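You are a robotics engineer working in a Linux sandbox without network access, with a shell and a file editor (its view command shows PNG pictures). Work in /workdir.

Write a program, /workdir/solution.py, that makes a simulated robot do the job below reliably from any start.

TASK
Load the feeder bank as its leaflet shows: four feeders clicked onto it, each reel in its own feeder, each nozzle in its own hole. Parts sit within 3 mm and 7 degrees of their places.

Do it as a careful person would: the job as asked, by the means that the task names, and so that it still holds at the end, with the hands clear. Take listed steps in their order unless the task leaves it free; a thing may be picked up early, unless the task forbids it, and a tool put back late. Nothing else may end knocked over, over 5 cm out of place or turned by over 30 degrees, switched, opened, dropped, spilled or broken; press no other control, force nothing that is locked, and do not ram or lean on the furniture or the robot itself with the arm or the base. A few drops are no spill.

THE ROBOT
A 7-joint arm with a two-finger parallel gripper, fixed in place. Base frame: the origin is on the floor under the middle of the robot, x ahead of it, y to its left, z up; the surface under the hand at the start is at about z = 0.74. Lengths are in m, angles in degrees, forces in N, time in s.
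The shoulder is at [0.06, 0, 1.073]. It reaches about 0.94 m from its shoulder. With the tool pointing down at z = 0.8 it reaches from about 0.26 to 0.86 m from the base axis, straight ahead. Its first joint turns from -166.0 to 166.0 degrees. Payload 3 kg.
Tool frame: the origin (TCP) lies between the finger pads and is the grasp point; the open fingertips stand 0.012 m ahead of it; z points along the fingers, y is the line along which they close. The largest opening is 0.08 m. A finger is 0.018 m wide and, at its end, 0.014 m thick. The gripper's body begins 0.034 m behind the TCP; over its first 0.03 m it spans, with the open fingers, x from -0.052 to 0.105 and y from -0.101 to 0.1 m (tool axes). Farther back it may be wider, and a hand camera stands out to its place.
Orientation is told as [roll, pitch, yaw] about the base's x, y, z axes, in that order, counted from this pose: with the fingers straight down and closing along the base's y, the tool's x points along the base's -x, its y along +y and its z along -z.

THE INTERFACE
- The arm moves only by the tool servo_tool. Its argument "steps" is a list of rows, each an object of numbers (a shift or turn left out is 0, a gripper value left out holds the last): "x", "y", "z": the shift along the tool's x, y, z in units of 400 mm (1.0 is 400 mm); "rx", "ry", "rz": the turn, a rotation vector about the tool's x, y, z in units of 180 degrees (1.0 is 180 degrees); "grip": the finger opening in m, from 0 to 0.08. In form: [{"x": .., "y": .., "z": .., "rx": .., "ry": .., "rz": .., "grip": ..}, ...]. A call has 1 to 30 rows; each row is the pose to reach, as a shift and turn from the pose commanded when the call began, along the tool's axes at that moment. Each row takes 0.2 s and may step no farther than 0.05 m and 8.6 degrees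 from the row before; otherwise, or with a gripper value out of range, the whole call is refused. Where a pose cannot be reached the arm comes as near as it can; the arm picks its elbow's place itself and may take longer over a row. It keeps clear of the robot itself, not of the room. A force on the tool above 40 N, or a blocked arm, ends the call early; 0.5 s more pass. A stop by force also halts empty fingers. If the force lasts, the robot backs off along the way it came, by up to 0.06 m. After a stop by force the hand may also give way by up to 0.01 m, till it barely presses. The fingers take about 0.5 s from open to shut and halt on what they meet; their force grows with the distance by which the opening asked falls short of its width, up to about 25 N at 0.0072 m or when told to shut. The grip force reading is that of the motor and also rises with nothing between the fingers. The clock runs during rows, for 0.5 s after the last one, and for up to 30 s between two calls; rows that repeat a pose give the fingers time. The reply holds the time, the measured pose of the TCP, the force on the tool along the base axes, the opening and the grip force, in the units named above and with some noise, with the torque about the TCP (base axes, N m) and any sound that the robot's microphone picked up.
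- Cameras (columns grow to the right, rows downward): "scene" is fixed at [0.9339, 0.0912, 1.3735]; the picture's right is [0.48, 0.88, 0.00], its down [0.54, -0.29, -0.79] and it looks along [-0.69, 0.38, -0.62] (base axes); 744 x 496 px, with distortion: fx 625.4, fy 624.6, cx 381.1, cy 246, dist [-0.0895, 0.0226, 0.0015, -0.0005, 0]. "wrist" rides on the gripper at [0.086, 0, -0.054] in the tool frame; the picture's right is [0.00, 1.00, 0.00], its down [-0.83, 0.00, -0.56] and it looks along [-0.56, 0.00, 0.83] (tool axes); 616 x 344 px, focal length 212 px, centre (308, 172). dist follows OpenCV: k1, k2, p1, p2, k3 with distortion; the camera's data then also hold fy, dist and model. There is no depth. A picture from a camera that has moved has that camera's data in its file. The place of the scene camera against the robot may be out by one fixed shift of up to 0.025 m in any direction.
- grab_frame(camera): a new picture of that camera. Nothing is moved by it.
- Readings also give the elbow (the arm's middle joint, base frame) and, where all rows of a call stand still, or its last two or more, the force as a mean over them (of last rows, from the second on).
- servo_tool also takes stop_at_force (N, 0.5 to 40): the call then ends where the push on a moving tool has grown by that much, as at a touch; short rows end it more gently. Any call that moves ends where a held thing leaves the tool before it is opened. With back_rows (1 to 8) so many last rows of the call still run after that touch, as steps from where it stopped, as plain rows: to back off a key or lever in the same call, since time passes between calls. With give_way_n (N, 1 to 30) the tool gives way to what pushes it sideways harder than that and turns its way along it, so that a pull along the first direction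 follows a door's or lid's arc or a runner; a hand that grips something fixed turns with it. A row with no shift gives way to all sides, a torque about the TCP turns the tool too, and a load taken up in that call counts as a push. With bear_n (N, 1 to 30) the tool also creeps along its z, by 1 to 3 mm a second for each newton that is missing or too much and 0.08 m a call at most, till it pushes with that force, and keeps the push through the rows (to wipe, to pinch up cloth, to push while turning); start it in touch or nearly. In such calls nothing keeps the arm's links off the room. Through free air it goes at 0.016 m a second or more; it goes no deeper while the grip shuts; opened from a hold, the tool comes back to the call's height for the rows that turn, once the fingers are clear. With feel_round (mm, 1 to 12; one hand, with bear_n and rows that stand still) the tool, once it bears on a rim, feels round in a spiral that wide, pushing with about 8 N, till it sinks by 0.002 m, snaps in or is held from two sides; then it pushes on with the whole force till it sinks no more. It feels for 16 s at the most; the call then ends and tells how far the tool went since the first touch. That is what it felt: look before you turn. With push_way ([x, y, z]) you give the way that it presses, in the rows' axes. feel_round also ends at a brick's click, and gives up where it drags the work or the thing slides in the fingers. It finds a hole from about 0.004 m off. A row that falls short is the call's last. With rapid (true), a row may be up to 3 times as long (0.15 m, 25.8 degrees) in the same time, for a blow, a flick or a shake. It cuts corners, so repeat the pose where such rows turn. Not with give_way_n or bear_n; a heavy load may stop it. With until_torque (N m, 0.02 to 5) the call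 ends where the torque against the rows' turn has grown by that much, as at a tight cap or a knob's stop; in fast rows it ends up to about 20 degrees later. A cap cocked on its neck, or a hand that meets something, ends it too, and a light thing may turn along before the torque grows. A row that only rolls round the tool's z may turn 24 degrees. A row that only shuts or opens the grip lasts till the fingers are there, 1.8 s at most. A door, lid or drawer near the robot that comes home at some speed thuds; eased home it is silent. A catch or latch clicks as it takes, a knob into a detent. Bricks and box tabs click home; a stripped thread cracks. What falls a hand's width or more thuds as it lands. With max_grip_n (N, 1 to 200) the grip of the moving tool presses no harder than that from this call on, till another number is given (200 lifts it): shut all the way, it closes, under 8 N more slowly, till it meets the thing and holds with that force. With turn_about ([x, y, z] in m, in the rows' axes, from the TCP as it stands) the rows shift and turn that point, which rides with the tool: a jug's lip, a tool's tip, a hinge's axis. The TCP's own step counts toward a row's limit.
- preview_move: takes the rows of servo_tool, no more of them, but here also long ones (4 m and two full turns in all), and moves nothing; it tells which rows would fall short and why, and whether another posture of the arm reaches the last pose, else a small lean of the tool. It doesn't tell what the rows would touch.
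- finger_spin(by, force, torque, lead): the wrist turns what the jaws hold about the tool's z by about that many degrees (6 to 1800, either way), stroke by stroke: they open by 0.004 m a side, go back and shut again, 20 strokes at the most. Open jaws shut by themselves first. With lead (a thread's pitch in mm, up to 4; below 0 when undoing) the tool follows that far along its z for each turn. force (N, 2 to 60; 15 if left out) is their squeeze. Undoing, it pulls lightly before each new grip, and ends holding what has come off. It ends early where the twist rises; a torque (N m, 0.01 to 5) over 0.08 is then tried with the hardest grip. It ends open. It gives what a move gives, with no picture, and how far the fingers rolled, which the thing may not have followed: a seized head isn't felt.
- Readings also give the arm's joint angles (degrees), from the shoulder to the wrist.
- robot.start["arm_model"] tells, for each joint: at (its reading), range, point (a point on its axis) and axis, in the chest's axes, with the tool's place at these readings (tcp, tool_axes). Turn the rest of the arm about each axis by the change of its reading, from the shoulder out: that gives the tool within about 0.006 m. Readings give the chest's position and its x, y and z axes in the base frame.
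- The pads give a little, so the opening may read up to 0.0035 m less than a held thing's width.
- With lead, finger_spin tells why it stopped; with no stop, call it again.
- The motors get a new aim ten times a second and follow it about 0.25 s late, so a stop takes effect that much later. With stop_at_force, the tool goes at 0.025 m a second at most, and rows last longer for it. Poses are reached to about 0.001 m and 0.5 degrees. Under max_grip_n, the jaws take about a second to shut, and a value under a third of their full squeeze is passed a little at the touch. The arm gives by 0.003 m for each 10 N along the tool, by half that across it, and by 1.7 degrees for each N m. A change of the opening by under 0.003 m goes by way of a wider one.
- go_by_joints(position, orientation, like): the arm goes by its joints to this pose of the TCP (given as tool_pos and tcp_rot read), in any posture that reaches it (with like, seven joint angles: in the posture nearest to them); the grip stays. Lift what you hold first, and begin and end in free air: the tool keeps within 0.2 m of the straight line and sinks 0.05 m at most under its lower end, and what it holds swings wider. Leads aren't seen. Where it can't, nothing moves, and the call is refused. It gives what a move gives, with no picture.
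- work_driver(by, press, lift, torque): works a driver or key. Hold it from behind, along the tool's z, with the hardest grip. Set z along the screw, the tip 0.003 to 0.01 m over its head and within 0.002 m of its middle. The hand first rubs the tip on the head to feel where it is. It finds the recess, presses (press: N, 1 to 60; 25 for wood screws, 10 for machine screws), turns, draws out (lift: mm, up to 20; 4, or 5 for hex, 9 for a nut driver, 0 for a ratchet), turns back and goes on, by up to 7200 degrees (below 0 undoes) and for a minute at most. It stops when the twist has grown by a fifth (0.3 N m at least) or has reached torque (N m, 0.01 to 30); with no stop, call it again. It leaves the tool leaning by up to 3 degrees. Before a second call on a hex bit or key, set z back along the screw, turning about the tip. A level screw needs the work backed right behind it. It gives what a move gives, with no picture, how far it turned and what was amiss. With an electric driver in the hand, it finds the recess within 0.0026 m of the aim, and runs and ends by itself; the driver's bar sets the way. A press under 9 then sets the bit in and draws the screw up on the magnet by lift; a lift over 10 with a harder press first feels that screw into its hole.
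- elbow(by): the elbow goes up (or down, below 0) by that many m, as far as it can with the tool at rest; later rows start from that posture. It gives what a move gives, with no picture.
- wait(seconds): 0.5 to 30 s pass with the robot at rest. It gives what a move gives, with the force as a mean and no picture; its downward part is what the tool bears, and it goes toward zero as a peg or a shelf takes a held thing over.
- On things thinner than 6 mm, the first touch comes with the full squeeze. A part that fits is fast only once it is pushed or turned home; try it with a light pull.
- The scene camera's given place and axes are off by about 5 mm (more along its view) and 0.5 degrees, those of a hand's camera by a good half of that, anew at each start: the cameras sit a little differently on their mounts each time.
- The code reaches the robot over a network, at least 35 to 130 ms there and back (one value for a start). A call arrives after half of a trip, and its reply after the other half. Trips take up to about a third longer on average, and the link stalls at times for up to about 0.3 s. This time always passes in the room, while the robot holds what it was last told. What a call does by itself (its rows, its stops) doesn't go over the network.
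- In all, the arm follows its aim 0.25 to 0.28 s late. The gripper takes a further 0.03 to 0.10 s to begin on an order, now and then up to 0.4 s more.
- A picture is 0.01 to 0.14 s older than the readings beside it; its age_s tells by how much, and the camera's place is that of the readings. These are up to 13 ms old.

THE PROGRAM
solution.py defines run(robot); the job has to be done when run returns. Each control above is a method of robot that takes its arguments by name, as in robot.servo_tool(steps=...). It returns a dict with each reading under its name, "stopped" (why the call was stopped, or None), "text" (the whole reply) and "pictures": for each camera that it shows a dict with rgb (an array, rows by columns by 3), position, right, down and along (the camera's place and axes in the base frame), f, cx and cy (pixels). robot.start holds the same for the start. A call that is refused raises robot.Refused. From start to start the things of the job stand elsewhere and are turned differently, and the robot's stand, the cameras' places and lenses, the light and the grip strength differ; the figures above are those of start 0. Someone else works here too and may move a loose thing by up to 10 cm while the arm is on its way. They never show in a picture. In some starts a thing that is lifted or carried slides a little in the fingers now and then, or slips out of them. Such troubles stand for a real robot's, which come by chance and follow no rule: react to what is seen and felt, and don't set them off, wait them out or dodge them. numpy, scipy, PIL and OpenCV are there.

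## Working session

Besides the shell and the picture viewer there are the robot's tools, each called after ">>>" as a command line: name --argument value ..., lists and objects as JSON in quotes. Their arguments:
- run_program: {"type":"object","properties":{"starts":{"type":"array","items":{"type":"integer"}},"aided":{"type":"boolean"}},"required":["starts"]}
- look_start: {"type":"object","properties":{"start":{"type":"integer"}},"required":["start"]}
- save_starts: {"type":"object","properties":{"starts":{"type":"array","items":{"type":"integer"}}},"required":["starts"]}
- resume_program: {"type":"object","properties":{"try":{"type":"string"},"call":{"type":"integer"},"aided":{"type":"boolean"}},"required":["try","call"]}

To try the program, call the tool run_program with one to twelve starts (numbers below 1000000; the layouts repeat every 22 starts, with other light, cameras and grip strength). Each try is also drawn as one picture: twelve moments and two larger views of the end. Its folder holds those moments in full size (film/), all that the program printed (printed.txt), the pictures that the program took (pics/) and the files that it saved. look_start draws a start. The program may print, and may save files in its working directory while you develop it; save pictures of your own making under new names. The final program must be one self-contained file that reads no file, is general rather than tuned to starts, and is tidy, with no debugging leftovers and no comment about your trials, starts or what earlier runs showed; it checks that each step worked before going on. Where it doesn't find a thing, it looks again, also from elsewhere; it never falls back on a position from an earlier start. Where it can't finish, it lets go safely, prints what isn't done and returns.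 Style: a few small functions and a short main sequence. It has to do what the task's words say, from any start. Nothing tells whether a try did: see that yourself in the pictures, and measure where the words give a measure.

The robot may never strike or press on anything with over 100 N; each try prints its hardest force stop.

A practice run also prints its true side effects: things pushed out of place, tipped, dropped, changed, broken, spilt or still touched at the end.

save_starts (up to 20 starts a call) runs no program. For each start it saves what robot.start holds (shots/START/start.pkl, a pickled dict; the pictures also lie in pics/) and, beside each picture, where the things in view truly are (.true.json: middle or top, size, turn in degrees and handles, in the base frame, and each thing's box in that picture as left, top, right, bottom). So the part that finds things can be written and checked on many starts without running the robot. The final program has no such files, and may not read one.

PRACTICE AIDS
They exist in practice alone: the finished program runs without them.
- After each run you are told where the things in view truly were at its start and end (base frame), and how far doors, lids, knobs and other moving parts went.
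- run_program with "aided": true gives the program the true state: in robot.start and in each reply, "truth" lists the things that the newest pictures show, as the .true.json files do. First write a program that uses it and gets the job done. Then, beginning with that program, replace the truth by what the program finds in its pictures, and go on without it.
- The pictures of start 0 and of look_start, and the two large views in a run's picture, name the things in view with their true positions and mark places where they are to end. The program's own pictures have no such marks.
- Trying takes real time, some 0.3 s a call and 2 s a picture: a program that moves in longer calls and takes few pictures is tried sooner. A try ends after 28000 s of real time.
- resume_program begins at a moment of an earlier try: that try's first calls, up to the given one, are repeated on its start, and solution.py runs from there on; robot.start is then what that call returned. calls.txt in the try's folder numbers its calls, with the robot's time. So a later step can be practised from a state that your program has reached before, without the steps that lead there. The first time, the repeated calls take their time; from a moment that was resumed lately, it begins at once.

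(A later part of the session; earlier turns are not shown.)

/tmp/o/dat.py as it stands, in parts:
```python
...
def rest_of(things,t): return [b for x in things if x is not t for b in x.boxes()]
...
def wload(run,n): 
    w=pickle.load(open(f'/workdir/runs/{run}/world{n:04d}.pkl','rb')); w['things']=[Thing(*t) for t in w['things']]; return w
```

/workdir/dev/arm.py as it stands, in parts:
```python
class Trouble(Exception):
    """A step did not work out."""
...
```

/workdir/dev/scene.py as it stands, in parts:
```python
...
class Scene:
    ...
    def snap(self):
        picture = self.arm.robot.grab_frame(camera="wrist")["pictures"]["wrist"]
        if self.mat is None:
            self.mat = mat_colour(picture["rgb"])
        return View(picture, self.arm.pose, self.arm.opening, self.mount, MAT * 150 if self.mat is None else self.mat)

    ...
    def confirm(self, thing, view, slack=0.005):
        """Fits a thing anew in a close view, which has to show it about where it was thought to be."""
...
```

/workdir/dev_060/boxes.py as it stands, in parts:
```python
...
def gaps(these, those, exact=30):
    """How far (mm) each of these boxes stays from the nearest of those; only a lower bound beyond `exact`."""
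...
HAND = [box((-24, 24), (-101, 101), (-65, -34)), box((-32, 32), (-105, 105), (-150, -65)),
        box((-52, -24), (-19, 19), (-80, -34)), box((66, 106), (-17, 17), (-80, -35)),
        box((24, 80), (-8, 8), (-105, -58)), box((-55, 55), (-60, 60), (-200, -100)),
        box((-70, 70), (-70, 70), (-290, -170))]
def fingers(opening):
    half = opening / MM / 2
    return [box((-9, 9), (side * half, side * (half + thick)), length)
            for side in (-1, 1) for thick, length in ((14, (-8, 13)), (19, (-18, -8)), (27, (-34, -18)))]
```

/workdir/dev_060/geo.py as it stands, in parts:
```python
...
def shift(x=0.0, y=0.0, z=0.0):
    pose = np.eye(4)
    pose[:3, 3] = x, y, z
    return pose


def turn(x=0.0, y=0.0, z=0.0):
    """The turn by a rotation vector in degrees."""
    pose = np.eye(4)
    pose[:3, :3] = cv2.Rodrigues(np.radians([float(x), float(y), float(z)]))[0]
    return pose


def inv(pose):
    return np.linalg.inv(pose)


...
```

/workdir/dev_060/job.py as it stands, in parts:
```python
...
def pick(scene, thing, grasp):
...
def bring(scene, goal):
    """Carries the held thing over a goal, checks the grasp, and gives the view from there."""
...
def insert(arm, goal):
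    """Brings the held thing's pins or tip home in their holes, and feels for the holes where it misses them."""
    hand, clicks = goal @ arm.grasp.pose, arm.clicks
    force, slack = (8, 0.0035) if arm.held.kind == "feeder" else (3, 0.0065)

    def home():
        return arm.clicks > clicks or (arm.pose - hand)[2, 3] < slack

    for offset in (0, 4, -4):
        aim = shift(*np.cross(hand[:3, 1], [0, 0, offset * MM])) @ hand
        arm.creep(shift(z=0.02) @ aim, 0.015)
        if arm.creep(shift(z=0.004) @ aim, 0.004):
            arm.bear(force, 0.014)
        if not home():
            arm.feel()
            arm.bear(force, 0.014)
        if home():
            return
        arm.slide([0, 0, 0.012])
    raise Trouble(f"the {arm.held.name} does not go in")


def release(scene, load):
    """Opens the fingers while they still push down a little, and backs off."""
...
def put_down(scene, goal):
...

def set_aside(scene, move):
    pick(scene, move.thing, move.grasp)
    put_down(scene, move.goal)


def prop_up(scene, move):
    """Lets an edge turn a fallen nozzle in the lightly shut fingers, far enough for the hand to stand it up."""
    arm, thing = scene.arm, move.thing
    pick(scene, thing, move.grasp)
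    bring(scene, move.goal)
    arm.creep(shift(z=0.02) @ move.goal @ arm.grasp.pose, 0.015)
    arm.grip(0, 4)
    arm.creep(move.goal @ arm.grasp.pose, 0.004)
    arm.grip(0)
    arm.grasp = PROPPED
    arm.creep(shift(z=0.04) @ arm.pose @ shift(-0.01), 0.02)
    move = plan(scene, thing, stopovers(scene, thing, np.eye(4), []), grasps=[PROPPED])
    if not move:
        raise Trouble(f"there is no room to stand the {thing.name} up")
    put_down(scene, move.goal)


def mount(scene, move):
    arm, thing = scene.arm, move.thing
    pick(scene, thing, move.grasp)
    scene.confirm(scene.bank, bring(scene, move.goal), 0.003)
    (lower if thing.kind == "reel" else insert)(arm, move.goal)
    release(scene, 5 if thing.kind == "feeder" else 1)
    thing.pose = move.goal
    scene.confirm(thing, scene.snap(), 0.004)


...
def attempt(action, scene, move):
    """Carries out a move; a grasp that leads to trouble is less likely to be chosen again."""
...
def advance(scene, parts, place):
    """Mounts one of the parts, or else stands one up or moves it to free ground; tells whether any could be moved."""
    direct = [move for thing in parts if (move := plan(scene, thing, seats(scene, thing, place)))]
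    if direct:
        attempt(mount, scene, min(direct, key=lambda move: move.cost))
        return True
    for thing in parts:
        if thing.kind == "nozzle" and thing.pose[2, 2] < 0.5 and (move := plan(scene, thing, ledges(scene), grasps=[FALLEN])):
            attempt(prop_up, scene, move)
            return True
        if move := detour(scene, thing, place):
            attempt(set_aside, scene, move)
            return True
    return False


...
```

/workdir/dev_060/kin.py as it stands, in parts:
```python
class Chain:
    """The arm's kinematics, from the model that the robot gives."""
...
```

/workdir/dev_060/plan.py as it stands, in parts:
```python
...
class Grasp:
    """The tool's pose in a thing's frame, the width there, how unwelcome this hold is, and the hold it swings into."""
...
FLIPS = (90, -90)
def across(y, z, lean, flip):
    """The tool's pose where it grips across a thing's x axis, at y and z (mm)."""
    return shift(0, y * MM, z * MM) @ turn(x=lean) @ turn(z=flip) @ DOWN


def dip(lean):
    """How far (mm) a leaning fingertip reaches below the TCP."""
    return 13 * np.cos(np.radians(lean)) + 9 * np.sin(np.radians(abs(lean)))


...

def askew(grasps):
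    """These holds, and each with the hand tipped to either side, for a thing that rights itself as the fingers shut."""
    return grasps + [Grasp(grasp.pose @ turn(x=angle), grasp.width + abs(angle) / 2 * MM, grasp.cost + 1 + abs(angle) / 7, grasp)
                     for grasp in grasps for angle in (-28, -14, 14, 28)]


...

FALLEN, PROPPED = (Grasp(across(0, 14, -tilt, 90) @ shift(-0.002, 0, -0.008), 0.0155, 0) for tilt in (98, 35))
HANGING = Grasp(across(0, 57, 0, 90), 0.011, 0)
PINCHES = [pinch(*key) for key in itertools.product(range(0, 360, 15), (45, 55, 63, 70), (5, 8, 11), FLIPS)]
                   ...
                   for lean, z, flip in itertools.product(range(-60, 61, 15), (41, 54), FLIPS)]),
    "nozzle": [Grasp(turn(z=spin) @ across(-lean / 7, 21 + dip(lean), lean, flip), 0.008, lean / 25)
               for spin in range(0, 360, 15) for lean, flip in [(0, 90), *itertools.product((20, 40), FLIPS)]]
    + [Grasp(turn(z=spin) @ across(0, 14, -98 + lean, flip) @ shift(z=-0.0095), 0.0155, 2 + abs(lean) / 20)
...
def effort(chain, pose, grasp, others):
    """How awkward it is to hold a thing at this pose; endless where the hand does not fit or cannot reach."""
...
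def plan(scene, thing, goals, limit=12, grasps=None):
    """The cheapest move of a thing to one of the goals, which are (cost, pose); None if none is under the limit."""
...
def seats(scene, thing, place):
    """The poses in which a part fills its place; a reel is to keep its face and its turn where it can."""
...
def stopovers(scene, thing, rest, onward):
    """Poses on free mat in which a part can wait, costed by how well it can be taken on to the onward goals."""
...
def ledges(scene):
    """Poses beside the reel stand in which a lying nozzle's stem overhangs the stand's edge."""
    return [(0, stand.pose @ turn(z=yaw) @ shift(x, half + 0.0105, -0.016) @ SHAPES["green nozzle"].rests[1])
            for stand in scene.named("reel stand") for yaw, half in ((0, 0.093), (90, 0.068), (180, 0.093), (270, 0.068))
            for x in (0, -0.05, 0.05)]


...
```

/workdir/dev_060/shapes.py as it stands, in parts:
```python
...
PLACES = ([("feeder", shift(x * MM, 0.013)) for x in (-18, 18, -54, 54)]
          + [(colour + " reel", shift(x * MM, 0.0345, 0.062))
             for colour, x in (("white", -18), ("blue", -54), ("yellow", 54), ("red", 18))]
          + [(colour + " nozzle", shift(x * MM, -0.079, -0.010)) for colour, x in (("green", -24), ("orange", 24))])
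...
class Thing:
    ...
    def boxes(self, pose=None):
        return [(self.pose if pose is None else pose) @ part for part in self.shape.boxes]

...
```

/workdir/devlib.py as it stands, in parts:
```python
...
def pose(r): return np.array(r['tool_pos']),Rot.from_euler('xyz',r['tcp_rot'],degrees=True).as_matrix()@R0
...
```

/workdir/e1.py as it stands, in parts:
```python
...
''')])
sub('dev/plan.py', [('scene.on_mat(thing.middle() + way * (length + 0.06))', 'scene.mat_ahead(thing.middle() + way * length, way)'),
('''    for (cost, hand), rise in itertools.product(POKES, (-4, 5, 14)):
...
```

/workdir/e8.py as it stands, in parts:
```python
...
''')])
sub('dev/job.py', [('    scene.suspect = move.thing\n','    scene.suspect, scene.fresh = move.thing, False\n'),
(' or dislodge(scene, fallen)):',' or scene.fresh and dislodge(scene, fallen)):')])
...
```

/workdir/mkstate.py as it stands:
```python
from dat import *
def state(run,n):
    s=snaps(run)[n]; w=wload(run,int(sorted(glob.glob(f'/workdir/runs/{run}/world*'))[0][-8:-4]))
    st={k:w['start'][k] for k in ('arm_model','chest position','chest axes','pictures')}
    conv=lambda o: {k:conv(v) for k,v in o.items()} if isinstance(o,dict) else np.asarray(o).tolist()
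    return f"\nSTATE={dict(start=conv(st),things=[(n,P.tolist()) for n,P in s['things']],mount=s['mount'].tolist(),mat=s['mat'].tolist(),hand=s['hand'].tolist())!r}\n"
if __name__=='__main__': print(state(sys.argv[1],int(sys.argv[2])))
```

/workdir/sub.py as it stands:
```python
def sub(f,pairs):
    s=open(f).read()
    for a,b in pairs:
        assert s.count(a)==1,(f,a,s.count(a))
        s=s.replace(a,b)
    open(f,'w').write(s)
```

View /workdir/v.png

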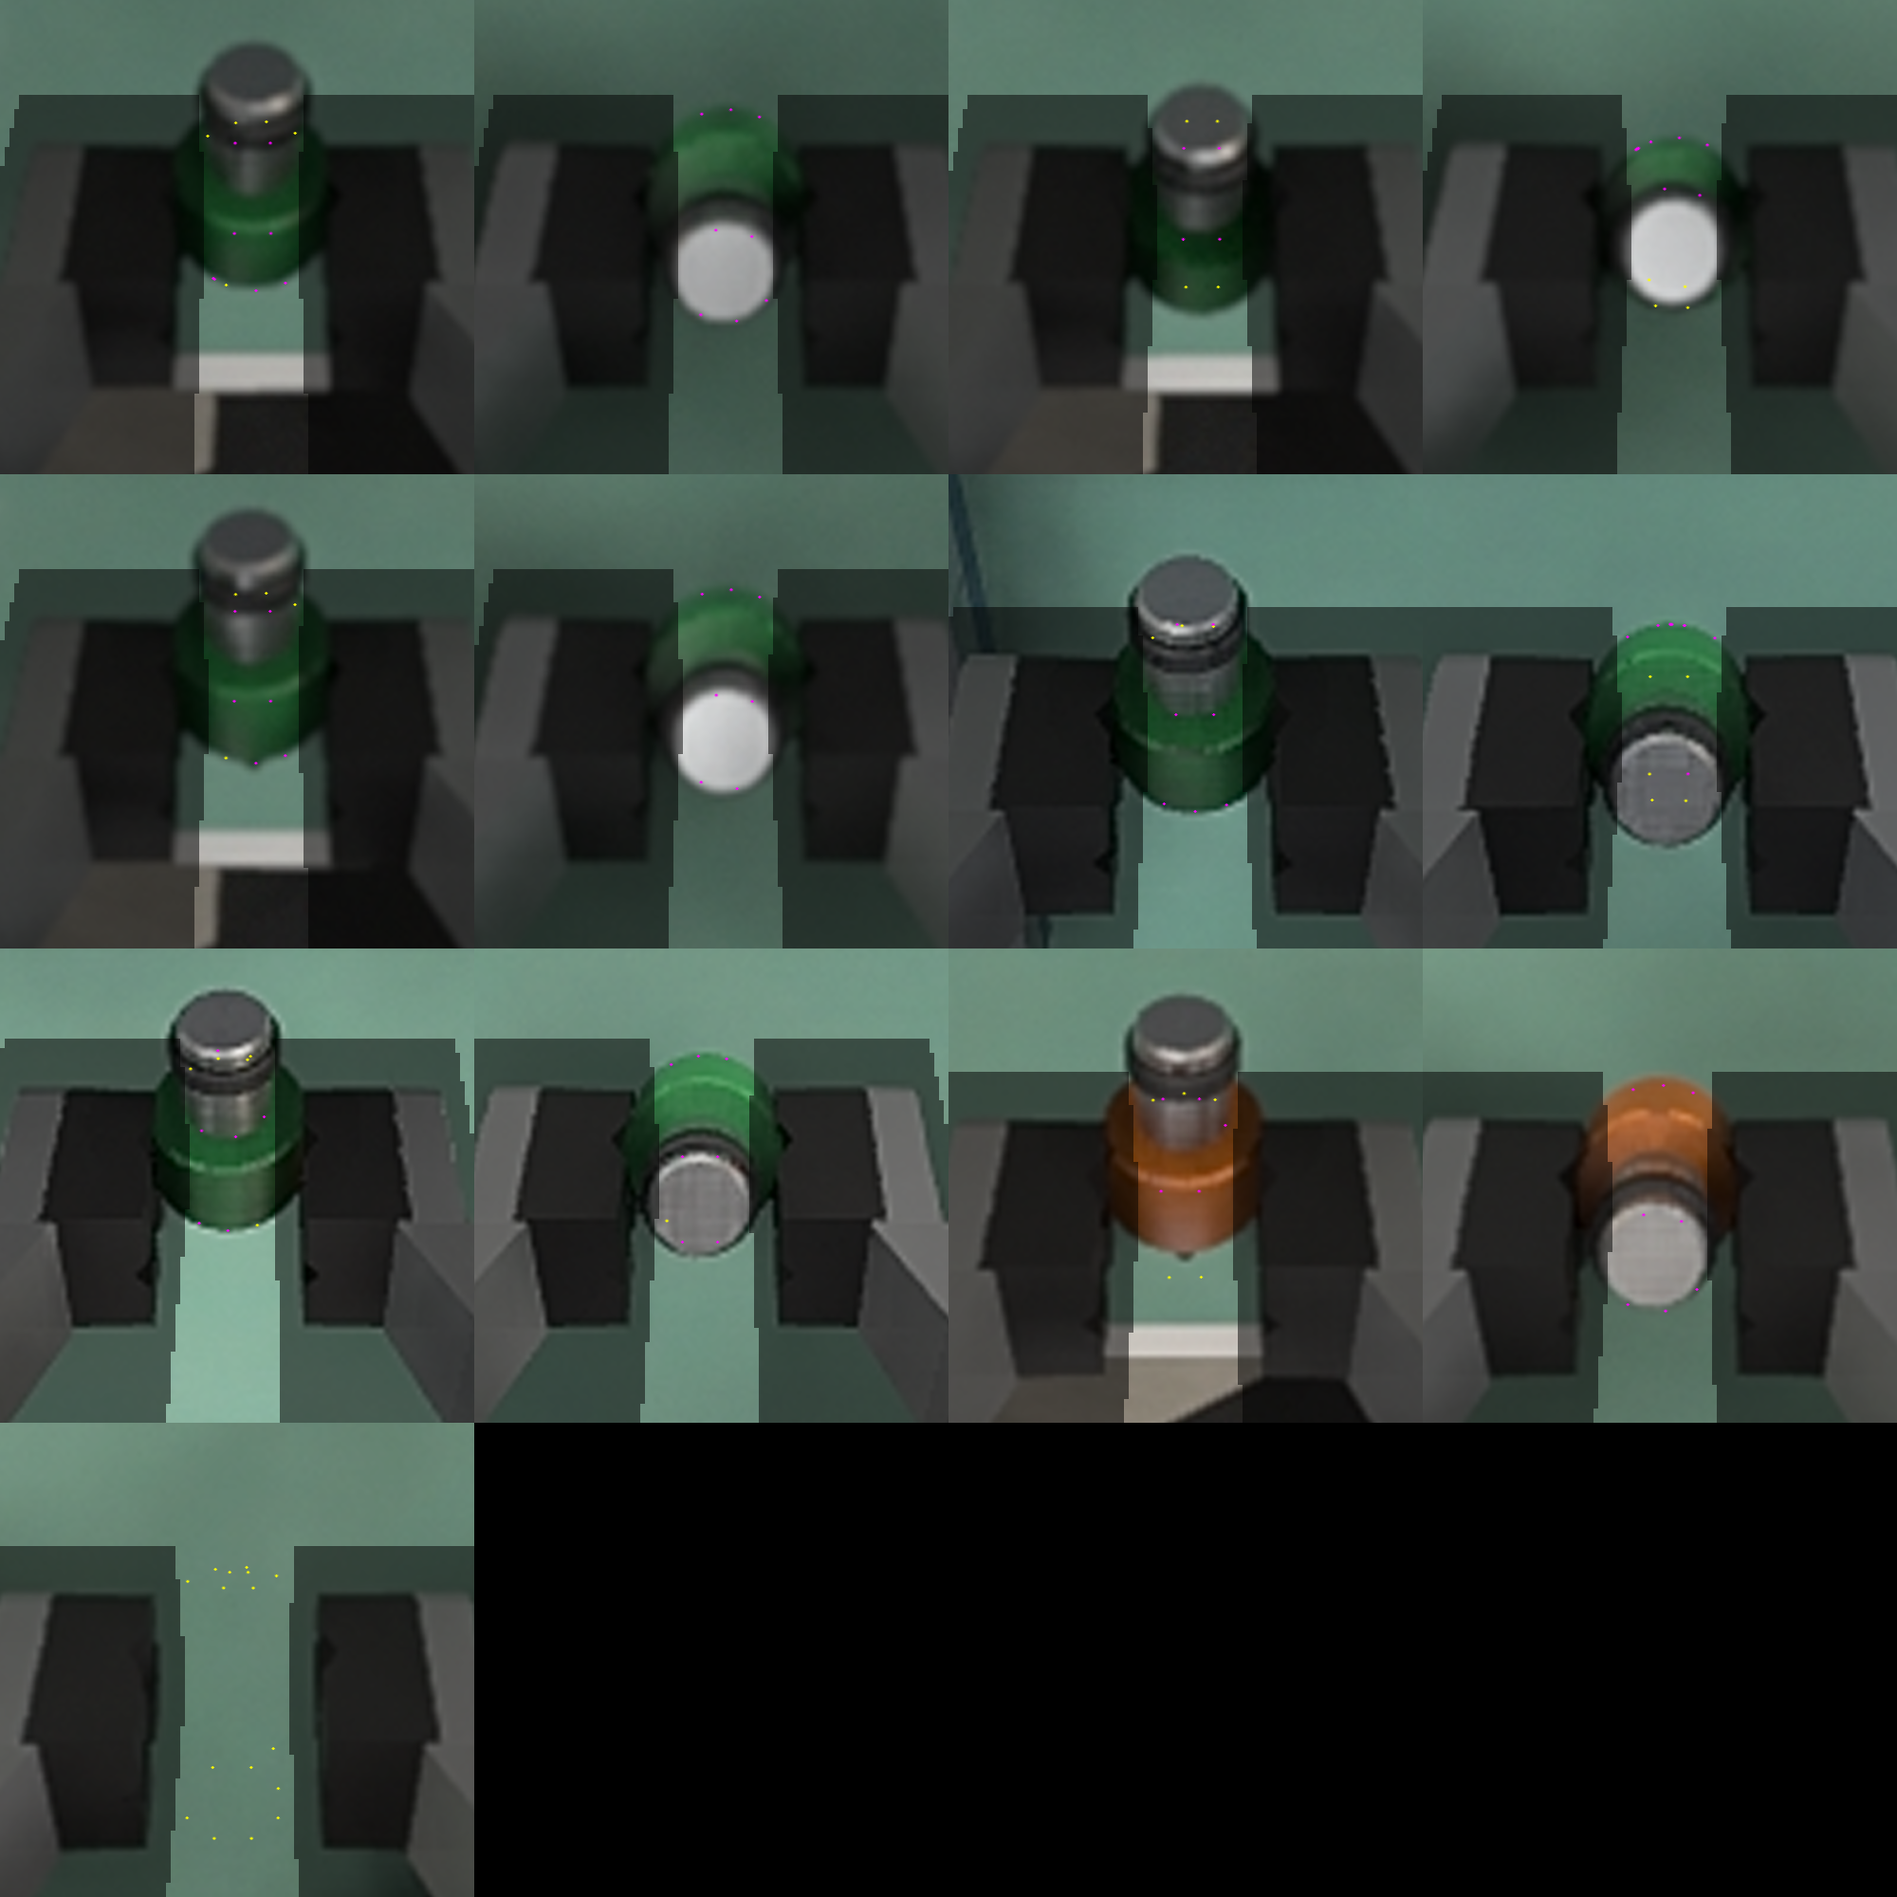

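```bash
cd /workdir && python3 - <<'E'
from sub import sub
sub('dev/plan.py',[('''FALLEN, PROPPED = (Grasp(across(0, 14, -tilt, 90) @ shift(-0.002, 0, -0.008), 0.0155, 0) for tilt in (98, 35))
''','''LYING, PROPPED = collar(98), collar(35)
FALLEN = [collar(tilt, LYING) for tilt in (98, 84, 70)]
'''),('''def askew(grasps):''','''def collar(tilt, then=None):
    """A hold on a nozzle's collar, with the stem tilted toward the camera."""
    return Grasp(across(0, 14, -tilt, 90) @ shift(-0.002, 0, -0.008), 0.0155, 0, then)


def askew(grasps):'''),
('''across(-lean / 7, 21 + dip(lean), lean, flip), 0.008, lean / 25)
               for spin in range(0, 360, 15) for lean, flip in [(0, 90), *itertools.product((20, 40), FLIPS)]]''',
'''across(-y, 21 + dip(lean), lean, flip), 0.008, lean / 25 + y // 6)
               for spin in range(0, 360, 15) for lean, y in ((0, 0), (20, 3), (40, 3), (40, 6)) for flip in FLIPS[:1 + lean]]''')])
sub('dev/job.py',[('''    move = plan(scene, thing, stopovers(scene, thing, np.eye(4), []), grasps=[PROPPED])
    if not move:
        raise Trouble(f"there is no room to stand the {thing.name} up")
    put_down(scene, move.goal)


def mount(scene, move):
    arm, thing = scene.arm, move.thing
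    pick(scene, thing, move.grasp)
    scene.confirm(scene.bank, bring(scene, move.goal), 0.003)
    (lower if thing.kind == "reel" else insert)(arm, move.goal)
    release(scene, 5 if thing.kind == "feeder" else 1)
    thing.pose = move.goal
    scene.confirm(thing, scene.snap(), 0.004)
''','''    halfway = shift(z=0.005)
    if move := plan(scene, thing, seats(scene, thing, halfway @ dict(PLACES)[thing.name]), grasps=[PROPPED]):
        put_in(scene, inv(halfway) @ move.goal)
    elif move := plan(scene, thing, stopovers(scene, thing, np.eye(4), []), grasps=[PROPPED]):
        put_down(scene, move.goal)
    else:
        raise Trouble(f"there is no room to stand the {thing.name} up")
'''),('''def set_aside(scene, move):''','''def put_in(scene, goal):
    thing = scene.arm.held
    scene.confirm(scene.bank, bring(scene, goal), 0.003)
    (lower if thing.kind == "reel" else insert)(scene.arm, goal)
    release(scene, 5 if thing.kind == "feeder" else 1)
    thing.pose = goal
    scene.confirm(thing, scene.snap(), 0.004)


def mount(scene, move):
    pick(scene, move.thing, move.grasp)
    put_in(scene, move.goal)


def set_aside(scene, move):'''),
('''    direct = [move''','''    for thing in parts:
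        if thing.kind == "nozzle" and thing.pose[2, 2] < 0.6 and (move := plan(scene, thing, ledges(scene), grasps=FALLEN)):
            attempt(prop_up, scene, move)
            return True
    direct = [move'''),
('''        if thing.kind == "nozzle" and thing.pose[2, 2] < 0.5 and (move := plan(scene, thing, ledges(scene), grasps=[FALLEN])):
            attempt(prop_up, scene, move)
            return True
        if move := detour''','''        if move := detour''')])
E
cat bres.sh; sh bres.sh 060_start147 547
```

```text
# resume build: sh bres.sh RUN SNAP [experiment file]
cd /workdir; python3 mkstate.py $1 $2 > dev/state.py && sh build.sh "state.py trace.py $3"
```

>>> resume_program --try "060_start147" --call 549 --aided true

```text
start 147: the program ran to its end; ended at 751 s after 135 calls; force stops 1, the hardest at 40 N; side effects: none; picture: runs/065_start147/film.png
truly, at the start (base frame, m): feeder bank middle [0.153, 0.629, 0.751], turned -55.0 degrees; mini reel middle [0.327, 0.518, 0.793], turned -45.0 degrees; mini reel middle [0.279, 0.566, 0.793], turned -45.0 degrees; mini reel middle [0.352, 0.494, 0.793], turned -45.0 degrees; mini reel middle [0.303, 0.542, 0.793], turned -45.0 degrees; placer nozzle middle [0.392, 0.45, 0.756], turned 17.0 degrees; tape feeder middle [0.005, 0.824, 0.772], turned -51.0 degrees; tape feeder middle [0.026, 0.797, 0.772], turned -51.0 degrees; tape feeder middle [0.048, 0.771, 0.772], turned -51.0 degrees; tape feeder middle [0.069, 0.744, 0.772], turned -51.0 degrees; reel stand middle [0.293, 0.508, 0.751], turned -45.0 degrees; feeder bank leaflet middle [0.309, 0.807, 0.873], turned -45.0 degrees; feeder stand middle [0.037, 0.784, 0.746], turned -51.0 degrees
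truly, at the end (base frame, m): feeder bank middle [0.152, 0.629, 0.751], turned -55.0 degrees; mini reel middle [0.149, 0.693, 0.824], turned -55.0 degrees; mini reel middle [0.169, 0.662, 0.824], turned -55.0 degrees; mini reel middle [0.19, 0.633, 0.824], turned -55.0 degrees; mini reel middle [0.21, 0.603, 0.824], turned -55.0 degrees; placer nozzle middle [0.073, 0.604, 0.768], turned -85.0 degrees; placer nozzle middle [0.1, 0.564, 0.768], turned 41.0 degrees; tape feeder middle [0.193, 0.592, 0.781], turned -55.0 degrees; tape feeder middle [0.132, 0.681, 0.781], turned -55.0 degrees; tape feeder middle [0.173, 0.622, 0.781], turned -55.0 degrees; tape feeder middle [0.152, 0.651, 0.781], turned -55.0 degrees; feeder bank leaflet middle [0.309, 0.807, 0.873], turned -45.0 degrees; reel stand middle [0.293, 0.508, 0.751], turned -45.0 degrees
The bank is loaded.
```

```bash
cd /workdir && cut -c1-190 runs/065_start147/log.txt; grep -v 'fit\|posture\|touch' runs/060_start147/log.txt | awk '$1<120' | cut -c1-250; sh bres.sh 060_start147 487
```

```text
   3  613.9 FRAME ['stopped', 'text', 'taken', 'truth', 'pictures'] []
   6  617.0    . go_by [-104.2 509.8 1069.9] F [0.1 -0.2 -0.3] w 0.08 []  posture off 17
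  17  628.0 SURVEY 6 views; missing [] clutter 241 cpu6 banb:0.81 leal:0.88 fees:0.62 rees:0.63 feef:0.54 feef:0.50 feef:0.49 feef:0.45 whir:0.55 blur:0.70 yelr:0.72 redr:0.57 gren:0.55 oran
  17  628.0    odd placer nozzle [0.402, 0.366, 0.748] 179.0 90 [0.737, 0.759]
  17  628.0 PROP orange nozzle cost 2.4 w16 g[0 8 13] lean 15/0 to [211 426 757] cpu6
  23  639.7    fit orange nozzle  0.41/31 [0.1 0.0 0.2] [0.0 0.2 -0.0] TRUE[0.1 -0.3 -1.1] yaw179.0 tilt90
  65  680.9    . servo [429.4 284.2 765.5] F [-0.2 -0.5 -1.0] w 0.0144 [] touch8 
  73  687.0    fit orange nozzle  0.62/24 [0.1 -0.9 0.0] [0.0 -0.0 -0.0] TRUE[0.1 -0.2 -0.0] yaw-27.0 tilt0
  73  687.0 MOUNT orange nozzle cost 1.1 w8 g[0 0 34] lean 0/0 to [100 564 751] cpu7
  80  695.1    fit orange nozzle  0.55/26 [-0.3 0.2 0.0] [-0.0 -0.0 0.0] TRUE[0.5 -0.4 -0.0] yaw-27.0 tilt0
  97  713.3    fit bank  0.67/58 [0.0 0.1 -0.0] [0.0 -0.0 0.1] TRUE[0.0 0.2 0.3] yaw-55.0 tilt0
 104  720.1    . servo [99.8 564.2 786.0] F [-0.4 -0.2 0.9] w 0.0082 [] touch6 
 112  726.4    fit orange nozzle  0.57/24 [-0.1 0.3 0.0] [-0.0 -0.0 0.0] TRUE[0.0 0.1 0.5] yaw41.0 tilt0
 124  739.5    . go_by [-103.0 509.3 1070.0] F [1.6 -0.4 -0.2] w 0.0802 []  posture off 17
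 135  751.4 SURVEY 6 views; missing [] clutter 236 cpu13 banb:0.77 leal:0.91 fees:0.61 rees:0.64 feef:0.54 feef:0.51 feef:0.50 feef:0.46 whir:0.57 blur:0.67 yelr:0.73 redr:0.58 gren:0.58 ora
 135  751.4 END cpu13
   6    6.2 FRAME ['stopped', 'text', 'taken', 'pictures'] []
  36   43.0 mount [86.3 2.1 -52.0] [-26.88 -26.98 87.15] bank [152.6 629.0 761.8] yaw-55.0 up[-0.00 0.00 1.00] 0.94
  36   43.0 SURVEY 9 views; missing [] clutter 233 cpu18 leal:0.75 banb:0.94 fees:0.56 rees:0.60 feef:0.55 feef:0.49 feef:0.48 feef:0.45 whir:0.70 blur:0.57 yelr:0.63 redr:0.51 gren:0.65 oran:0.75
  36   43.0 MOUNT feeder cost 0.9 w18 g[0 -5 41] lean 0/0 to [153 651 762] cpu19
  49   70.0 TROUBLE pick the feeder is not between the fingers ['pick', 'slide', 'note']
  49   70.0 LET GO None
  50   70.8    . servo [64.6 741.0 823.7] F [-0.2 -1.0 -0.1] w 0.0 [] stopped in row 1: the held thing left the tool; the commanded pose is now the me 
  70   95.3 SEARCH feeder [68 744 783] missing [] ['0.53', '0.48', '0.46', '0.44'] cpu25
  85  118.0 SEARCHED feeder 0.57 [68.9 744.1 752.6] yaw-51.1 up[0.00 -0.00 1.00]  cpu42
  85  118.0 SEARCHED feeder 0.60 [5.5 823.5 752.5] yaw-51.4 up[-0.00 0.00 1.00]  cpu42
  85  118.0 SEARCHED feeder 0.55 [47.7 770.8 752.7] yaw-51.3 up[0.00 -0.00 1.00]  cpu42
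  85  118.0 SEARCHED feeder 0.58 [25.6 797.6 751.9] yaw-51.2 up[-0.02 -0.02 1.00]  cpu42
  85  118.0 SURVEY 9 views; missing [] clutter 233 cpu42 banb:0.90 leal:0.83 fees:0.80 rees:0.68 feef:0.57 feef:0.60 feef:0.55 whir:0.65 blur:0.58 yelr:0.63 redr:0.48 gren:0.64 oran:0.75 feef:0.58
  85  118.0 MOUNT feeder cost 1.1 w18 g[0 -5 45] lean 0/0 to [153 651 762] cpu43
 118  166.9 MOUNT feeder cost 2.0 w18 g[0 -5 45] lean 0/0 to [173 621 762] cpu44
```

>>> resume_program --try "060_start147" --call 479 --aided true

```text
start 147: the program ran to its end; ended at 684 s after 144 calls; force stops 1, the hardest at 40 N; side effects: none; picture: runs/066_start147/film.png
truly, at the start (base frame, m): feeder bank middle [0.153, 0.629, 0.751], turned -55.0 degrees; mini reel middle [0.327, 0.518, 0.793], turned -45.0 degrees; mini reel middle [0.279, 0.566, 0.793], turned -45.0 degrees; mini reel middle [0.352, 0.494, 0.793], turned -45.0 degrees; mini reel middle [0.303, 0.542, 0.793], turned -45.0 degrees; placer nozzle middle [0.392, 0.45, 0.756], turned 17.0 degrees; tape feeder middle [0.005, 0.824, 0.772], turned -51.0 degrees; tape feeder middle [0.026, 0.797, 0.772], turned -51.0 degrees; tape feeder middle [0.048, 0.771, 0.772], turned -51.0 degrees; tape feeder middle [0.069, 0.744, 0.772], turned -51.0 degrees; reel stand middle [0.293, 0.508, 0.751], turned -45.0 degrees; feeder bank leaflet middle [0.309, 0.807, 0.873], turned -45.0 degrees; feeder stand middle [0.037, 0.784, 0.746], turned -51.0 degrees
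truly, at the end (base frame, m): feeder bank middle [0.152, 0.629, 0.751], turned -55.0 degrees; mini reel middle [0.149, 0.693, 0.824], turned -55.0 degrees; mini reel middle [0.169, 0.662, 0.824], turned -55.0 degrees; mini reel middle [0.19, 0.633, 0.824], turned -55.0 degrees; mini reel middle [0.21, 0.603, 0.824], turned -55.0 degrees; placer nozzle middle [0.073, 0.604, 0.768], turned -85.0 degrees; placer nozzle middle [0.1, 0.564, 0.768], turned 68.0 degrees; tape feeder middle [0.193, 0.592, 0.781], turned -55.0 degrees; tape feeder middle [0.132, 0.681, 0.781], turned -55.0 degrees; tape feeder middle [0.173, 0.622, 0.781], turned -55.0 degrees; tape feeder middle [0.152, 0.651, 0.781], turned -55.0 degrees; feeder bank leaflet middle [0.309, 0.807, 0.873], turned -45.0 degrees; reel stand middle [0.293, 0.508, 0.751], turned -45.0 degrees
The bank is loaded.
```

```bash
cd /workdir && cut -c1-150 runs/066_start147/log.txt | sed -n '5,12p'; grep -B6 -A8 'stopped in\|above' runs/060_start147/log.txt | awk '$1>60 && $1<440' | cut -c1-190; cat > t82.py <<'E'
from dat import *
w=wload('060_start147',487); T=w['things']; bank=[t for t in T if t.name=='bank'][0]; nz=[t for t in T if t.name=='orange nozzle'][0]; c=Chain(w['start'])
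oth=rest_of(T,nz)
for up in (.005,.007):
  for spin in range(0,360,30):
    g=bank.pose@shift(z=up)@dict(PLACES)[nz.name]@turn(z=spin); H=g@PROPPED.pose
    print(up,spin,effort(c,g,PROPPED,oth),{t.name[:7]:round(float(x),1) for t in T if t is not nz and (x:=gaps([H@p for p in HAND+fingers(.016)],t.boxes()).min())<3})
E
python3 t82.py; cat dev/boxes.py
```

```text
  21  555.1 PROP orange nozzle cost 1.1 w16 g[0 8 13] lean 10/0 to [245 390 757] cpu5
  29  569.5    fit orange nozzle  0.44/30 [0.9 0.0 0.6] [-0.0 -0.6 0.0] TRUE[0.1 -0.8 -1.3] yaw155.0 tilt90
  75  617.8    . servo [402.1 345.5 762.3] F [-0.8 -0.3 0.8] w 0.0148 [] touch11 
  83  624.0    fit orange nozzle  0.62/24 [0.1 -1.3 0.0] [0.0 -0.0 -0.0] TRUE[-0.1 0.2 -0.0] yaw123.0 tilt0
  83  624.0 MOUNT orange nozzle cost 0.8 w8 g[0 0 34] lean 0/0 to [100 564 752] cpu6
  88  629.2    fit orange nozzle  0.61/29 [-0.0 0.1 0.0] [-0.0 -0.0 0.1] TRUE[-0.0 0.1 -0.0] yaw123.0 tilt0
 106  647.7    fit bank  0.72/58 [-0.0 -0.0 -0.0] [0.0 -0.0 0.1] TRUE[0.0 0.3 0.3] yaw-55.0 tilt0
 113  654.0    . servo [100.1 563.7 787.8] F [-0.3 -0.5 0.6] w 0.0078 [] touch4 
  70   95.3 SEARCH feeder [68 744 783] missing [] ['0.53', '0.48', '0.46', '0.44'] cpu25
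  85  118.0 SEARCHED feeder 0.57 [68.9 744.1 752.6] yaw-51.1 up[0.00 -0.00 1.00]  cpu42
  85  118.0 SEARCHED feeder 0.60 [5.5 823.5 752.5] yaw-51.4 up[-0.00 0.00 1.00]  cpu42
  85  118.0 SEARCHED feeder 0.55 [47.7 770.8 752.7] yaw-51.3 up[0.00 -0.00 1.00]  cpu42
  85  118.0 SEARCHED feeder 0.58 [25.6 797.6 751.9] yaw-51.2 up[-0.02 -0.02 1.00]  cpu42
  85  118.0 SURVEY 9 views; missing [] clutter 233 cpu42 banb:0.90 leal:0.83 fees:0.80 rees:0.68 feef:0.57 feef:0.60 feef:0.55 whir:0.65 blur:0.58 yelr:0.63 redr:0.48 gren:0.64 oran:0.75 fee
  85  118.0 MOUNT feeder cost 1.1 w18 g[0 -5 45] lean 0/0 to [153 651 762] cpu43
 206  255.2    fit held feeder hand 0.67/119 [0.0 -9.1 5.9] [0.4 0.0 -0.1] 
 206  255.2    fit held feeder hand 0.77/111 [0.1 7.6 2.3] [-0.7 0.0 -0.1] 
 206  255.2    fit held feeder hand 0.34/148 [-0.2 6.0 1.7] [1.1 -0.0 0.1] 
 207  256.3    fit bank  0.74/65 [0.7 0.6 -0.0] [0.0 -0.0 0.1] 
 214  263.6    . servo [174.5 577.3 802.5] F [4.1 0.5 -0.7] w 0.0179 ['heard: snap'] touch9 
 215  264.4    . servo [174.5 577.3 802.5] F [3.9 -1.7 3.9] w 0.0179 []  
 217  266.6    . servo [174.1 576.7 802.7] F [-0.2 -1.2 -0.5] w 0.0228 [] stopped in row 2: the force on the tool passed its limit at 40 N (the readings a 
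 222  270.0    fit feeder  0.60/273 [-0.4 -0.1 0.1] [-0.0 0.0 -0.2] 
 222  270.0 SECURE clicks 2 done 4
 228  278.2    . servo [148.6 647.8 816.4] F [-0.2 0.3 0.2] w 0.0 ['heard: snap'] touch11 
 237  288.1    . servo [169.5 618.7 816.4] F [0.0 0.8 -0.1] w 0.0 [] touch11 
 246  297.8    . servo [127.7 678.1 816.6] F [-0.3 -0.8 1.3] w 0.0 ['heard: snap'] touch10 
 249  300.3 MOUNT white reel cost 0.1 w11 g[0 0 41] lean 0/0 to [170 663 824] cpu46
 252  303.7    fit white reel  0.68/64 [0.5 0.1 0.0] [-0.0 0.0 -0.2] 
 268  319.3    fit bank  0.49/18 [-0.4 0.1 0.0] [0.0 -0.0 -0.3] 
 431  478.7    . servo [73.3 603.3 788.5] F [-0.5 0.5 -0.8] w 0.0078 [] touch4 
 439  485.1    fit green nozzle  0.54/27 [-0.5 0.6 0.0] [-0.0 -0.0 -0.1] 
 439  485.1 MOUNT orange nozzle cost 0.9 w8 g[0 0 34] lean 2/0 to [101 564 752] cpu49
0.005 0 inf {'bank': -1.4, 'feeder': -17.4, 'white r': -23.1, 'blue re': -22.5, 'yellow ': -35.6, 'red ree': -39.2}
0.005 30 inf {'bank': -1.4, 'feeder': -26.8, 'white r': -34.4, 'blue re': -22.6, 'yellow ': -43.7, 'red ree': -29.4, 'green n': 2.5}
0.005 60 inf {'bank': -1.4, 'feeder': -21.4, 'white r': -27.2, 'blue re': -24.7, 'yellow ': -20.7, 'red ree': -41.8}
0.005 90 inf {'bank': -1.4, 'feeder': -17.3, 'white r': -30.7, 'blue re': -31.8, 'red ree': -6.4, 'green n': 1.3}
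0.005 120 inf {'bank': -1.4, 'feeder': -8.9, 'white r': -2.7, 'blue re': -11.3}
0.005 150 inf {'bank': -1.4, 'feeder': -1.5, 'green n': 2.6}
0.005 180 inf {'bank': -1.4}
0.005 210 inf {'bank': -1.4}
0.005 240 inf {'bank': -1.4, 'feeder': -9.6}
0.005 270 inf {'bank': -1.4, 'feeder': -12.3, 'yellow ': -29.5}
0.005 300 inf {'bank': -1.4, 'feeder': 1.9, 'white r': -8.3, 'yellow ': -36.1, 'red ree': -34.9}
0.005 330 inf {'bank': -1.4, 'feeder': -15.4, 'white r': -40.4, 'blue re': -8.2, 'yellow ': -38.7, 'red ree': -34.7}
0.007 0 inf {'bank': 0.6, 'feeder': -15.4, 'white r': -23.1, 'blue re': -21.4, 'yellow ': -35.6, 'red ree': -38.1}
0.007 30 inf {'bank': 0.6, 'feeder': -26.1, 'white r': -32.7, 'blue re': -21.5, 'yellow ': -42.6, 'red ree': -28.2}
0.007 60 inf {'bank': 0.6, 'feeder': -21.4, 'white r': -26.0, 'blue re': -23.6, 'yellow ': -20.7, 'red ree': -40.2}
0.007 90 inf {'bank': 0.6, 'feeder': -15.4, 'white r': -30.7, 'blue re': -30.7, 'red ree': -6.4, 'green n': 2.9}
0.007 120 inf {'bank': 0.6, 'feeder': -7.2, 'white r': -2.7, 'blue re': -9.9}
0.007 150 inf {'bank': 0.6, 'feeder': -1.5}
0.007 180 0.2940438321250447 {'bank': 0.6}
0.007 210 3.1819561803565106 {'bank': 0.6}
0.007 240 inf {'bank': 0.6, 'feeder': -9.6}
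0.007 270 inf {'bank': 0.6, 'feeder': -12.3, 'yellow ': -29.5}
0.007 300 inf {'bank': 0.6, 'feeder': -15.4, 'white r': -8.3, 'yellow ': -34.9, 'red ree': -35.3}
0.007 330 inf {'bank': 0.6, 'feeder': -13.4, 'white r': -39.9, 'blue re': -7.6, 'yellow ': -37.6, 'red ree': -33.6}


def box(x, y, z):
    """A box between the given limits (mm), as a pose whose axes are as long as its half sides."""
    limits = np.array([x, y, z], float) * MM
    return shift(*limits.mean(1)) @ np.diag([*np.ptp(limits, axis=1) / 2, 1])


def gaps(these, those, exact=30):
    """How far (mm) each of these boxes stays from the nearest of those; only a lower bound beyond `exact`."""
    a, b = np.array(these)[:, None, :3], np.array(those)[None, :, :3]
    apart = (np.abs(a[..., 3] - b[..., 3]) - np.abs(a[..., :3]).sum(-1) - np.abs(b[..., :3]).sum(-1)).max(-1)
    i, j = np.nonzero(apart < exact * MM)
    a, b = a[i, 0].swapaxes(1, 2), b[0, j].swapaxes(1, 2)
    sides = np.concatenate([a[:, :3], b[:, :3]], 1)
    axes = np.concatenate([sides, np.cross(a[:, :3, None], b[:, None, :3]).reshape(-1, 9, 3)], 1)
    axes /= np.linalg.norm(axes, axis=2, keepdims=True) + 1e-15
    spans = np.abs(axes @ sides.swapaxes(1, 2)).sum(2)
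    apart[i, j] = np.where(spans > 1e-4, np.abs(axes @ (b - a)[:, 3, :, None])[..., 0] - spans, -1).max(1)
    return apart.min(1) / MM


TABLE_TOP = shift(z=TABLE) @ box((-1500, 1500), (-1500, 1500), (-500, 0))
HAND = [box((-24, 24), (-101, 101), (-65, -34)), box((-32, 32), (-105, 105), (-150, -65)),
        box((-52, -24), (-19, 19), (-80, -34)), box((66, 106), (-17, 17), (-80, -35)),
        box((24, 80), (-8, 8), (-105, -58)), box((-55, 55), (-60, 60), (-200, -100)),
        box((-70, 70), (-70, 70), (-290, -170))]


def fingers(opening):
    half = opening / MM / 2
    return [box((-9, 9), (side * half, side * (half + thick)), length)
            for side in (-1, 1) for thick, length in ((14, (-8, 13)), (19, (-18, -8)), (27, (-34, -18)))]
```

```bash
cd /workdir && sed -i 's/halfway = shift(z=0.005)/halfway = shift(z=0.007)/; s/else (3, 0.0065)/else (3, 0.007)/' dev/job.py && sh bres.sh 060_start147 487; grep -c 'passed its limit' runs/05*/log.txt runs/060*/log.txt | grep -v ':0'; ls -d runs/05*/log.txt runs/060*/log.txt | wc -l; grep -B2 'passed its limit' runs/05*/log.txt | cut -c1-170; grep 'TROUBLE\|odd\|PROP\|ASIDE\|PUSH' -B1 runs/060_start141/log.txt runs/060_start130/log.txt -h | cut -c1-170
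```

```text
runs/055_start117/log.txt:4
runs/060_start147/log.txt:1
56
runs/055_start117/log.txt- 277  413.2 ASIDE feeder cost 3.4 w45 g[-8 -36 22] lean 18/72 to [565 53 816] cpu117
runs/055_start117/log.txt- 284  444.6    fit feeder  0.51/227 [0.0 0.2 0.2] [0.5 0.0 -0.0] TRUE[-0.4 -0.2 0.2] yaw135.0 tilt90
runs/055_start117/log.txt: 285  445.8    . go_by [700.2 21.0 800.7] F [-0.1 -0.1 0.5] w 0.0588 [] the force on the tool passed its limit at 40 N (the readings are from af
--
runs/055_start117/log.txt- 326  504.0 ASIDE feeder cost 3.2 w45 g[-8 -36 22] lean 18/72 to [565 53 816] cpu144
runs/055_start117/log.txt- 331  531.1    fit feeder  0.72/181 [0.0 -0.5 0.1] [-0.1 0.0 -0.0] TRUE[-0.8 0.5 0.4] yaw135.0 tilt90
runs/055_start117/log.txt: 332  532.3    . go_by [701.0 20.0 800.6] F [0.6 -0.9 1.4] w 0.0589 [] the force on the tool passed its limit at 40 N (the readings are from aft
--
runs/055_start117/log.txt- 371  587.5 ASIDE feeder cost 3.6 w45 g[-6 -36 22] lean 5/85 to [535 143 816] cpu173
runs/055_start117/log.txt- 377  618.6    fit feeder  0.51/226 [-0.0 -0.1 0.2] [0.4 0.0 -0.0] TRUE[-0.3 0.1 -0.1] yaw135.0 tilt90
runs/055_start117/log.txt: 378  619.8    . go_by [693.8 28.8 800.8] F [0.0 -0.9 2.3] w 0.0527 [] the force on the tool passed its limit at 40 N (the readings are from aft
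--
runs/055_start117/log.txt- 481  776.6 ASIDE feeder cost 4.3 w45 g[-12 -36 22] lean 18/72 to [565 53 816] cpu227
runs/055_start117/log.txt- 486  802.9    fit feeder  0.71/182 [0.0 -0.5 -0.1] [-0.2 0.0 -0.0] TRUE[-1.1 0.3 0.4] yaw135.0 tilt90
runs/055_start117/log.txt: 487  804.1    . go_by [699.0 21.4 799.3] F [0.7 0.4 0.4] w 0.059 [] the force on the tool passed its limit at 40 N (the readings are from after
  36   45.4 SURVEY 9 views; missing [] clutter 32 cpu22 leal:0.70 banb:0.94 fees:0.54 rees:0.64 feef:0.54 feef:0.51 feef:0.48 feef:0.68 whir:0.57 blur:0.64 yelr:0.70 redr
  36   45.4 ASIDE feeder cost 9.8 w45 g[-15 62 22] lean 8/5 to [520 -153 749] cpu24
  45   77.4    fit feeder  0.31/91 [0.0 0.6 -1.5] [0.4 -0.0 0.0] 
  45   77.4 TROUBLE pick the feeder is not where it should be ['pick', 'confirm']
--
  89  137.8 SURVEY 10 views; missing [] clutter 32 cpu45 banb:0.91 leal:0.80 fees:0.60 rees:0.71 feef:0.64 feef:0.61 feef:0.57 whir:0.55 blur:0.72 yelr:0.68 redr:0.63 gre
  89  137.8 ASIDE feeder cost 7.2 w45 g[-16 -36 22] lean 21/72 to [558 -131 816] cpu47
--
 131  195.5    fit feeder  0.25/128 [1.9 -0.0 -0.4] [0.0 0.8 0.0] 
 131  195.5 TROUBLE set_aside the feeder is not where it should be ['set_aside', 'put_down', 'confirm']
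--
 182  281.3    fit feeder  0.77/191 [0.2 -0.0 -0.1] [-0.0 -0.2 -0.0] 
 191  290.2 TROUBLE pick the feeder is not between the fingers ['pick', 'slide', 'note']
--
 234  352.6 SURVEY 10 views; missing [] clutter 32 cpu108 banb:0.91 leal:0.85 fees:0.73 rees:0.71 feef:0.54 feef:0.54 feef:0.54 whir:0.55 blur:0.69 yelr:0.69 redr:0.64 gr
 234  352.6 ASIDE feeder cost 4.7 w45 g[7 -36 22] lean 15/15 to [490 -93 749] cpu111
--
 277  418.0    fit feeder  0.70/177 [-0.0 0.4 -0.8] [-0.3 0.0 0.0] 
 277  418.0 ASIDE feeder cost 5.4 w45 g[8 -36 22] lean 18/72 to [498 -101 816] cpu112
--
  37   45.4 SURVEY 9 views; missing [] clutter 48 cpu20 leal:0.71 banb:0.97 fees:0.61 rees:0.59 feef:0.51 feef:0.49 feef:0.47 feef:0.72 whir:0.66 blur:0.72 yelr:0.77 redr
  37   45.4 ASIDE feeder cost 6.1 w45 g[13 -67 22] lean 30/60 to [487 406 816] cpu21
  45   72.1    fit feeder  0.66/172 [0.1 -0.3 1.8] [0.1 0.0 0.0] 
  56   83.7 TROUBLE set_aside the feeder is not between the fingers ['set_aside', 'put_down', 'bring', 'travel', 'creep', 'jump', 'note']
--
  92  143.6 SURVEY 9 views; missing [] clutter 48 cpu52 banb:0.94 leal:0.72 fees:0.73 rees:0.69 feef:0.59 feef:0.57 feef:0.56 whir:0.64 blur:0.78 yelr:0.75 redr:0.78 gren
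  92  143.6 ASIDE feeder cost 6.4 w45 g[13 -67 22] lean 30/60 to [487 406 816] cpu53
--
 149  223.6    fit feeder  0.74/204 [-6.0 -0.1 -0.4] [-0.0 1.1 -0.0] 
 149  223.6 TROUBLE pick the feeder is not where it should be ['pick', 'confirm']
--
 393  514.2    fit blue reel  0.60/63 [0.2 -1.5 0.0] [-0.0 0.0 0.0] 
 403  524.9 TROUBLE mount the blue reel is not between the fingers ['mount', 'bring', 'travel', 'creep', 'jump', 'note']
--
 599  739.8    . go_by [328.4 542.9 911.0] F [-1.7 -2.1 10.8] w 0.0099 []  
 599  739.8 TROUBLE mount the way in is blocked ['mount', 'lower', 'enter']
```

>>> resume_program --try "060_start147" --call 479 --aided true

```text
start 147: the program ran to its end; ended at 648 s after 105 calls; force stops 0; side effects: none; picture: runs/067_start147/film.png
truly, at the start (base frame, m): feeder bank middle [0.153, 0.629, 0.751], turned -55.0 degrees; mini reel middle [0.327, 0.518, 0.793], turned -45.0 degrees; mini reel middle [0.279, 0.566, 0.793], turned -45.0 degrees; mini reel middle [0.352, 0.494, 0.793], turned -45.0 degrees; mini reel middle [0.303, 0.542, 0.793], turned -45.0 degrees; placer nozzle middle [0.392, 0.45, 0.756], turned 17.0 degrees; tape feeder middle [0.005, 0.824, 0.772], turned -51.0 degrees; tape feeder middle [0.026, 0.797, 0.772], turned -51.0 degrees; tape feeder middle [0.048, 0.771, 0.772], turned -51.0 degrees; tape feeder middle [0.069, 0.744, 0.772], turned -51.0 degrees; reel stand middle [0.293, 0.508, 0.751], turned -45.0 degrees; feeder bank leaflet middle [0.309, 0.807, 0.873], turned -45.0 degrees; feeder stand middle [0.037, 0.784, 0.746], turned -51.0 degrees
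truly, at the end (base frame, m): feeder bank middle [0.152, 0.629, 0.751], turned -55.0 degrees; mini reel middle [0.149, 0.693, 0.824], turned -55.0 degrees; mini reel middle [0.169, 0.662, 0.824], turned -55.0 degrees; mini reel middle [0.19, 0.633, 0.824], turned -55.0 degrees; mini reel middle [0.21, 0.603, 0.824], turned -55.0 degrees; placer nozzle middle [0.073, 0.604, 0.768], turned -85.0 degrees; placer nozzle middle [0.101, 0.564, 0.768], turned -112.0 degrees; tape feeder middle [0.193, 0.592, 0.781], turned -55.0 degrees; tape feeder middle [0.132, 0.681, 0.781], turned -55.0 degrees; tape feeder middle [0.173, 0.622, 0.781], turned -55.0 degrees; tape feeder middle [0.152, 0.651, 0.781], turned -55.0 degrees; feeder bank leaflet middle [0.309, 0.807, 0.873], turned -45.0 degrees; reel stand middle [0.293, 0.508, 0.751], turned -45.0 degrees
The bank is loaded.
```

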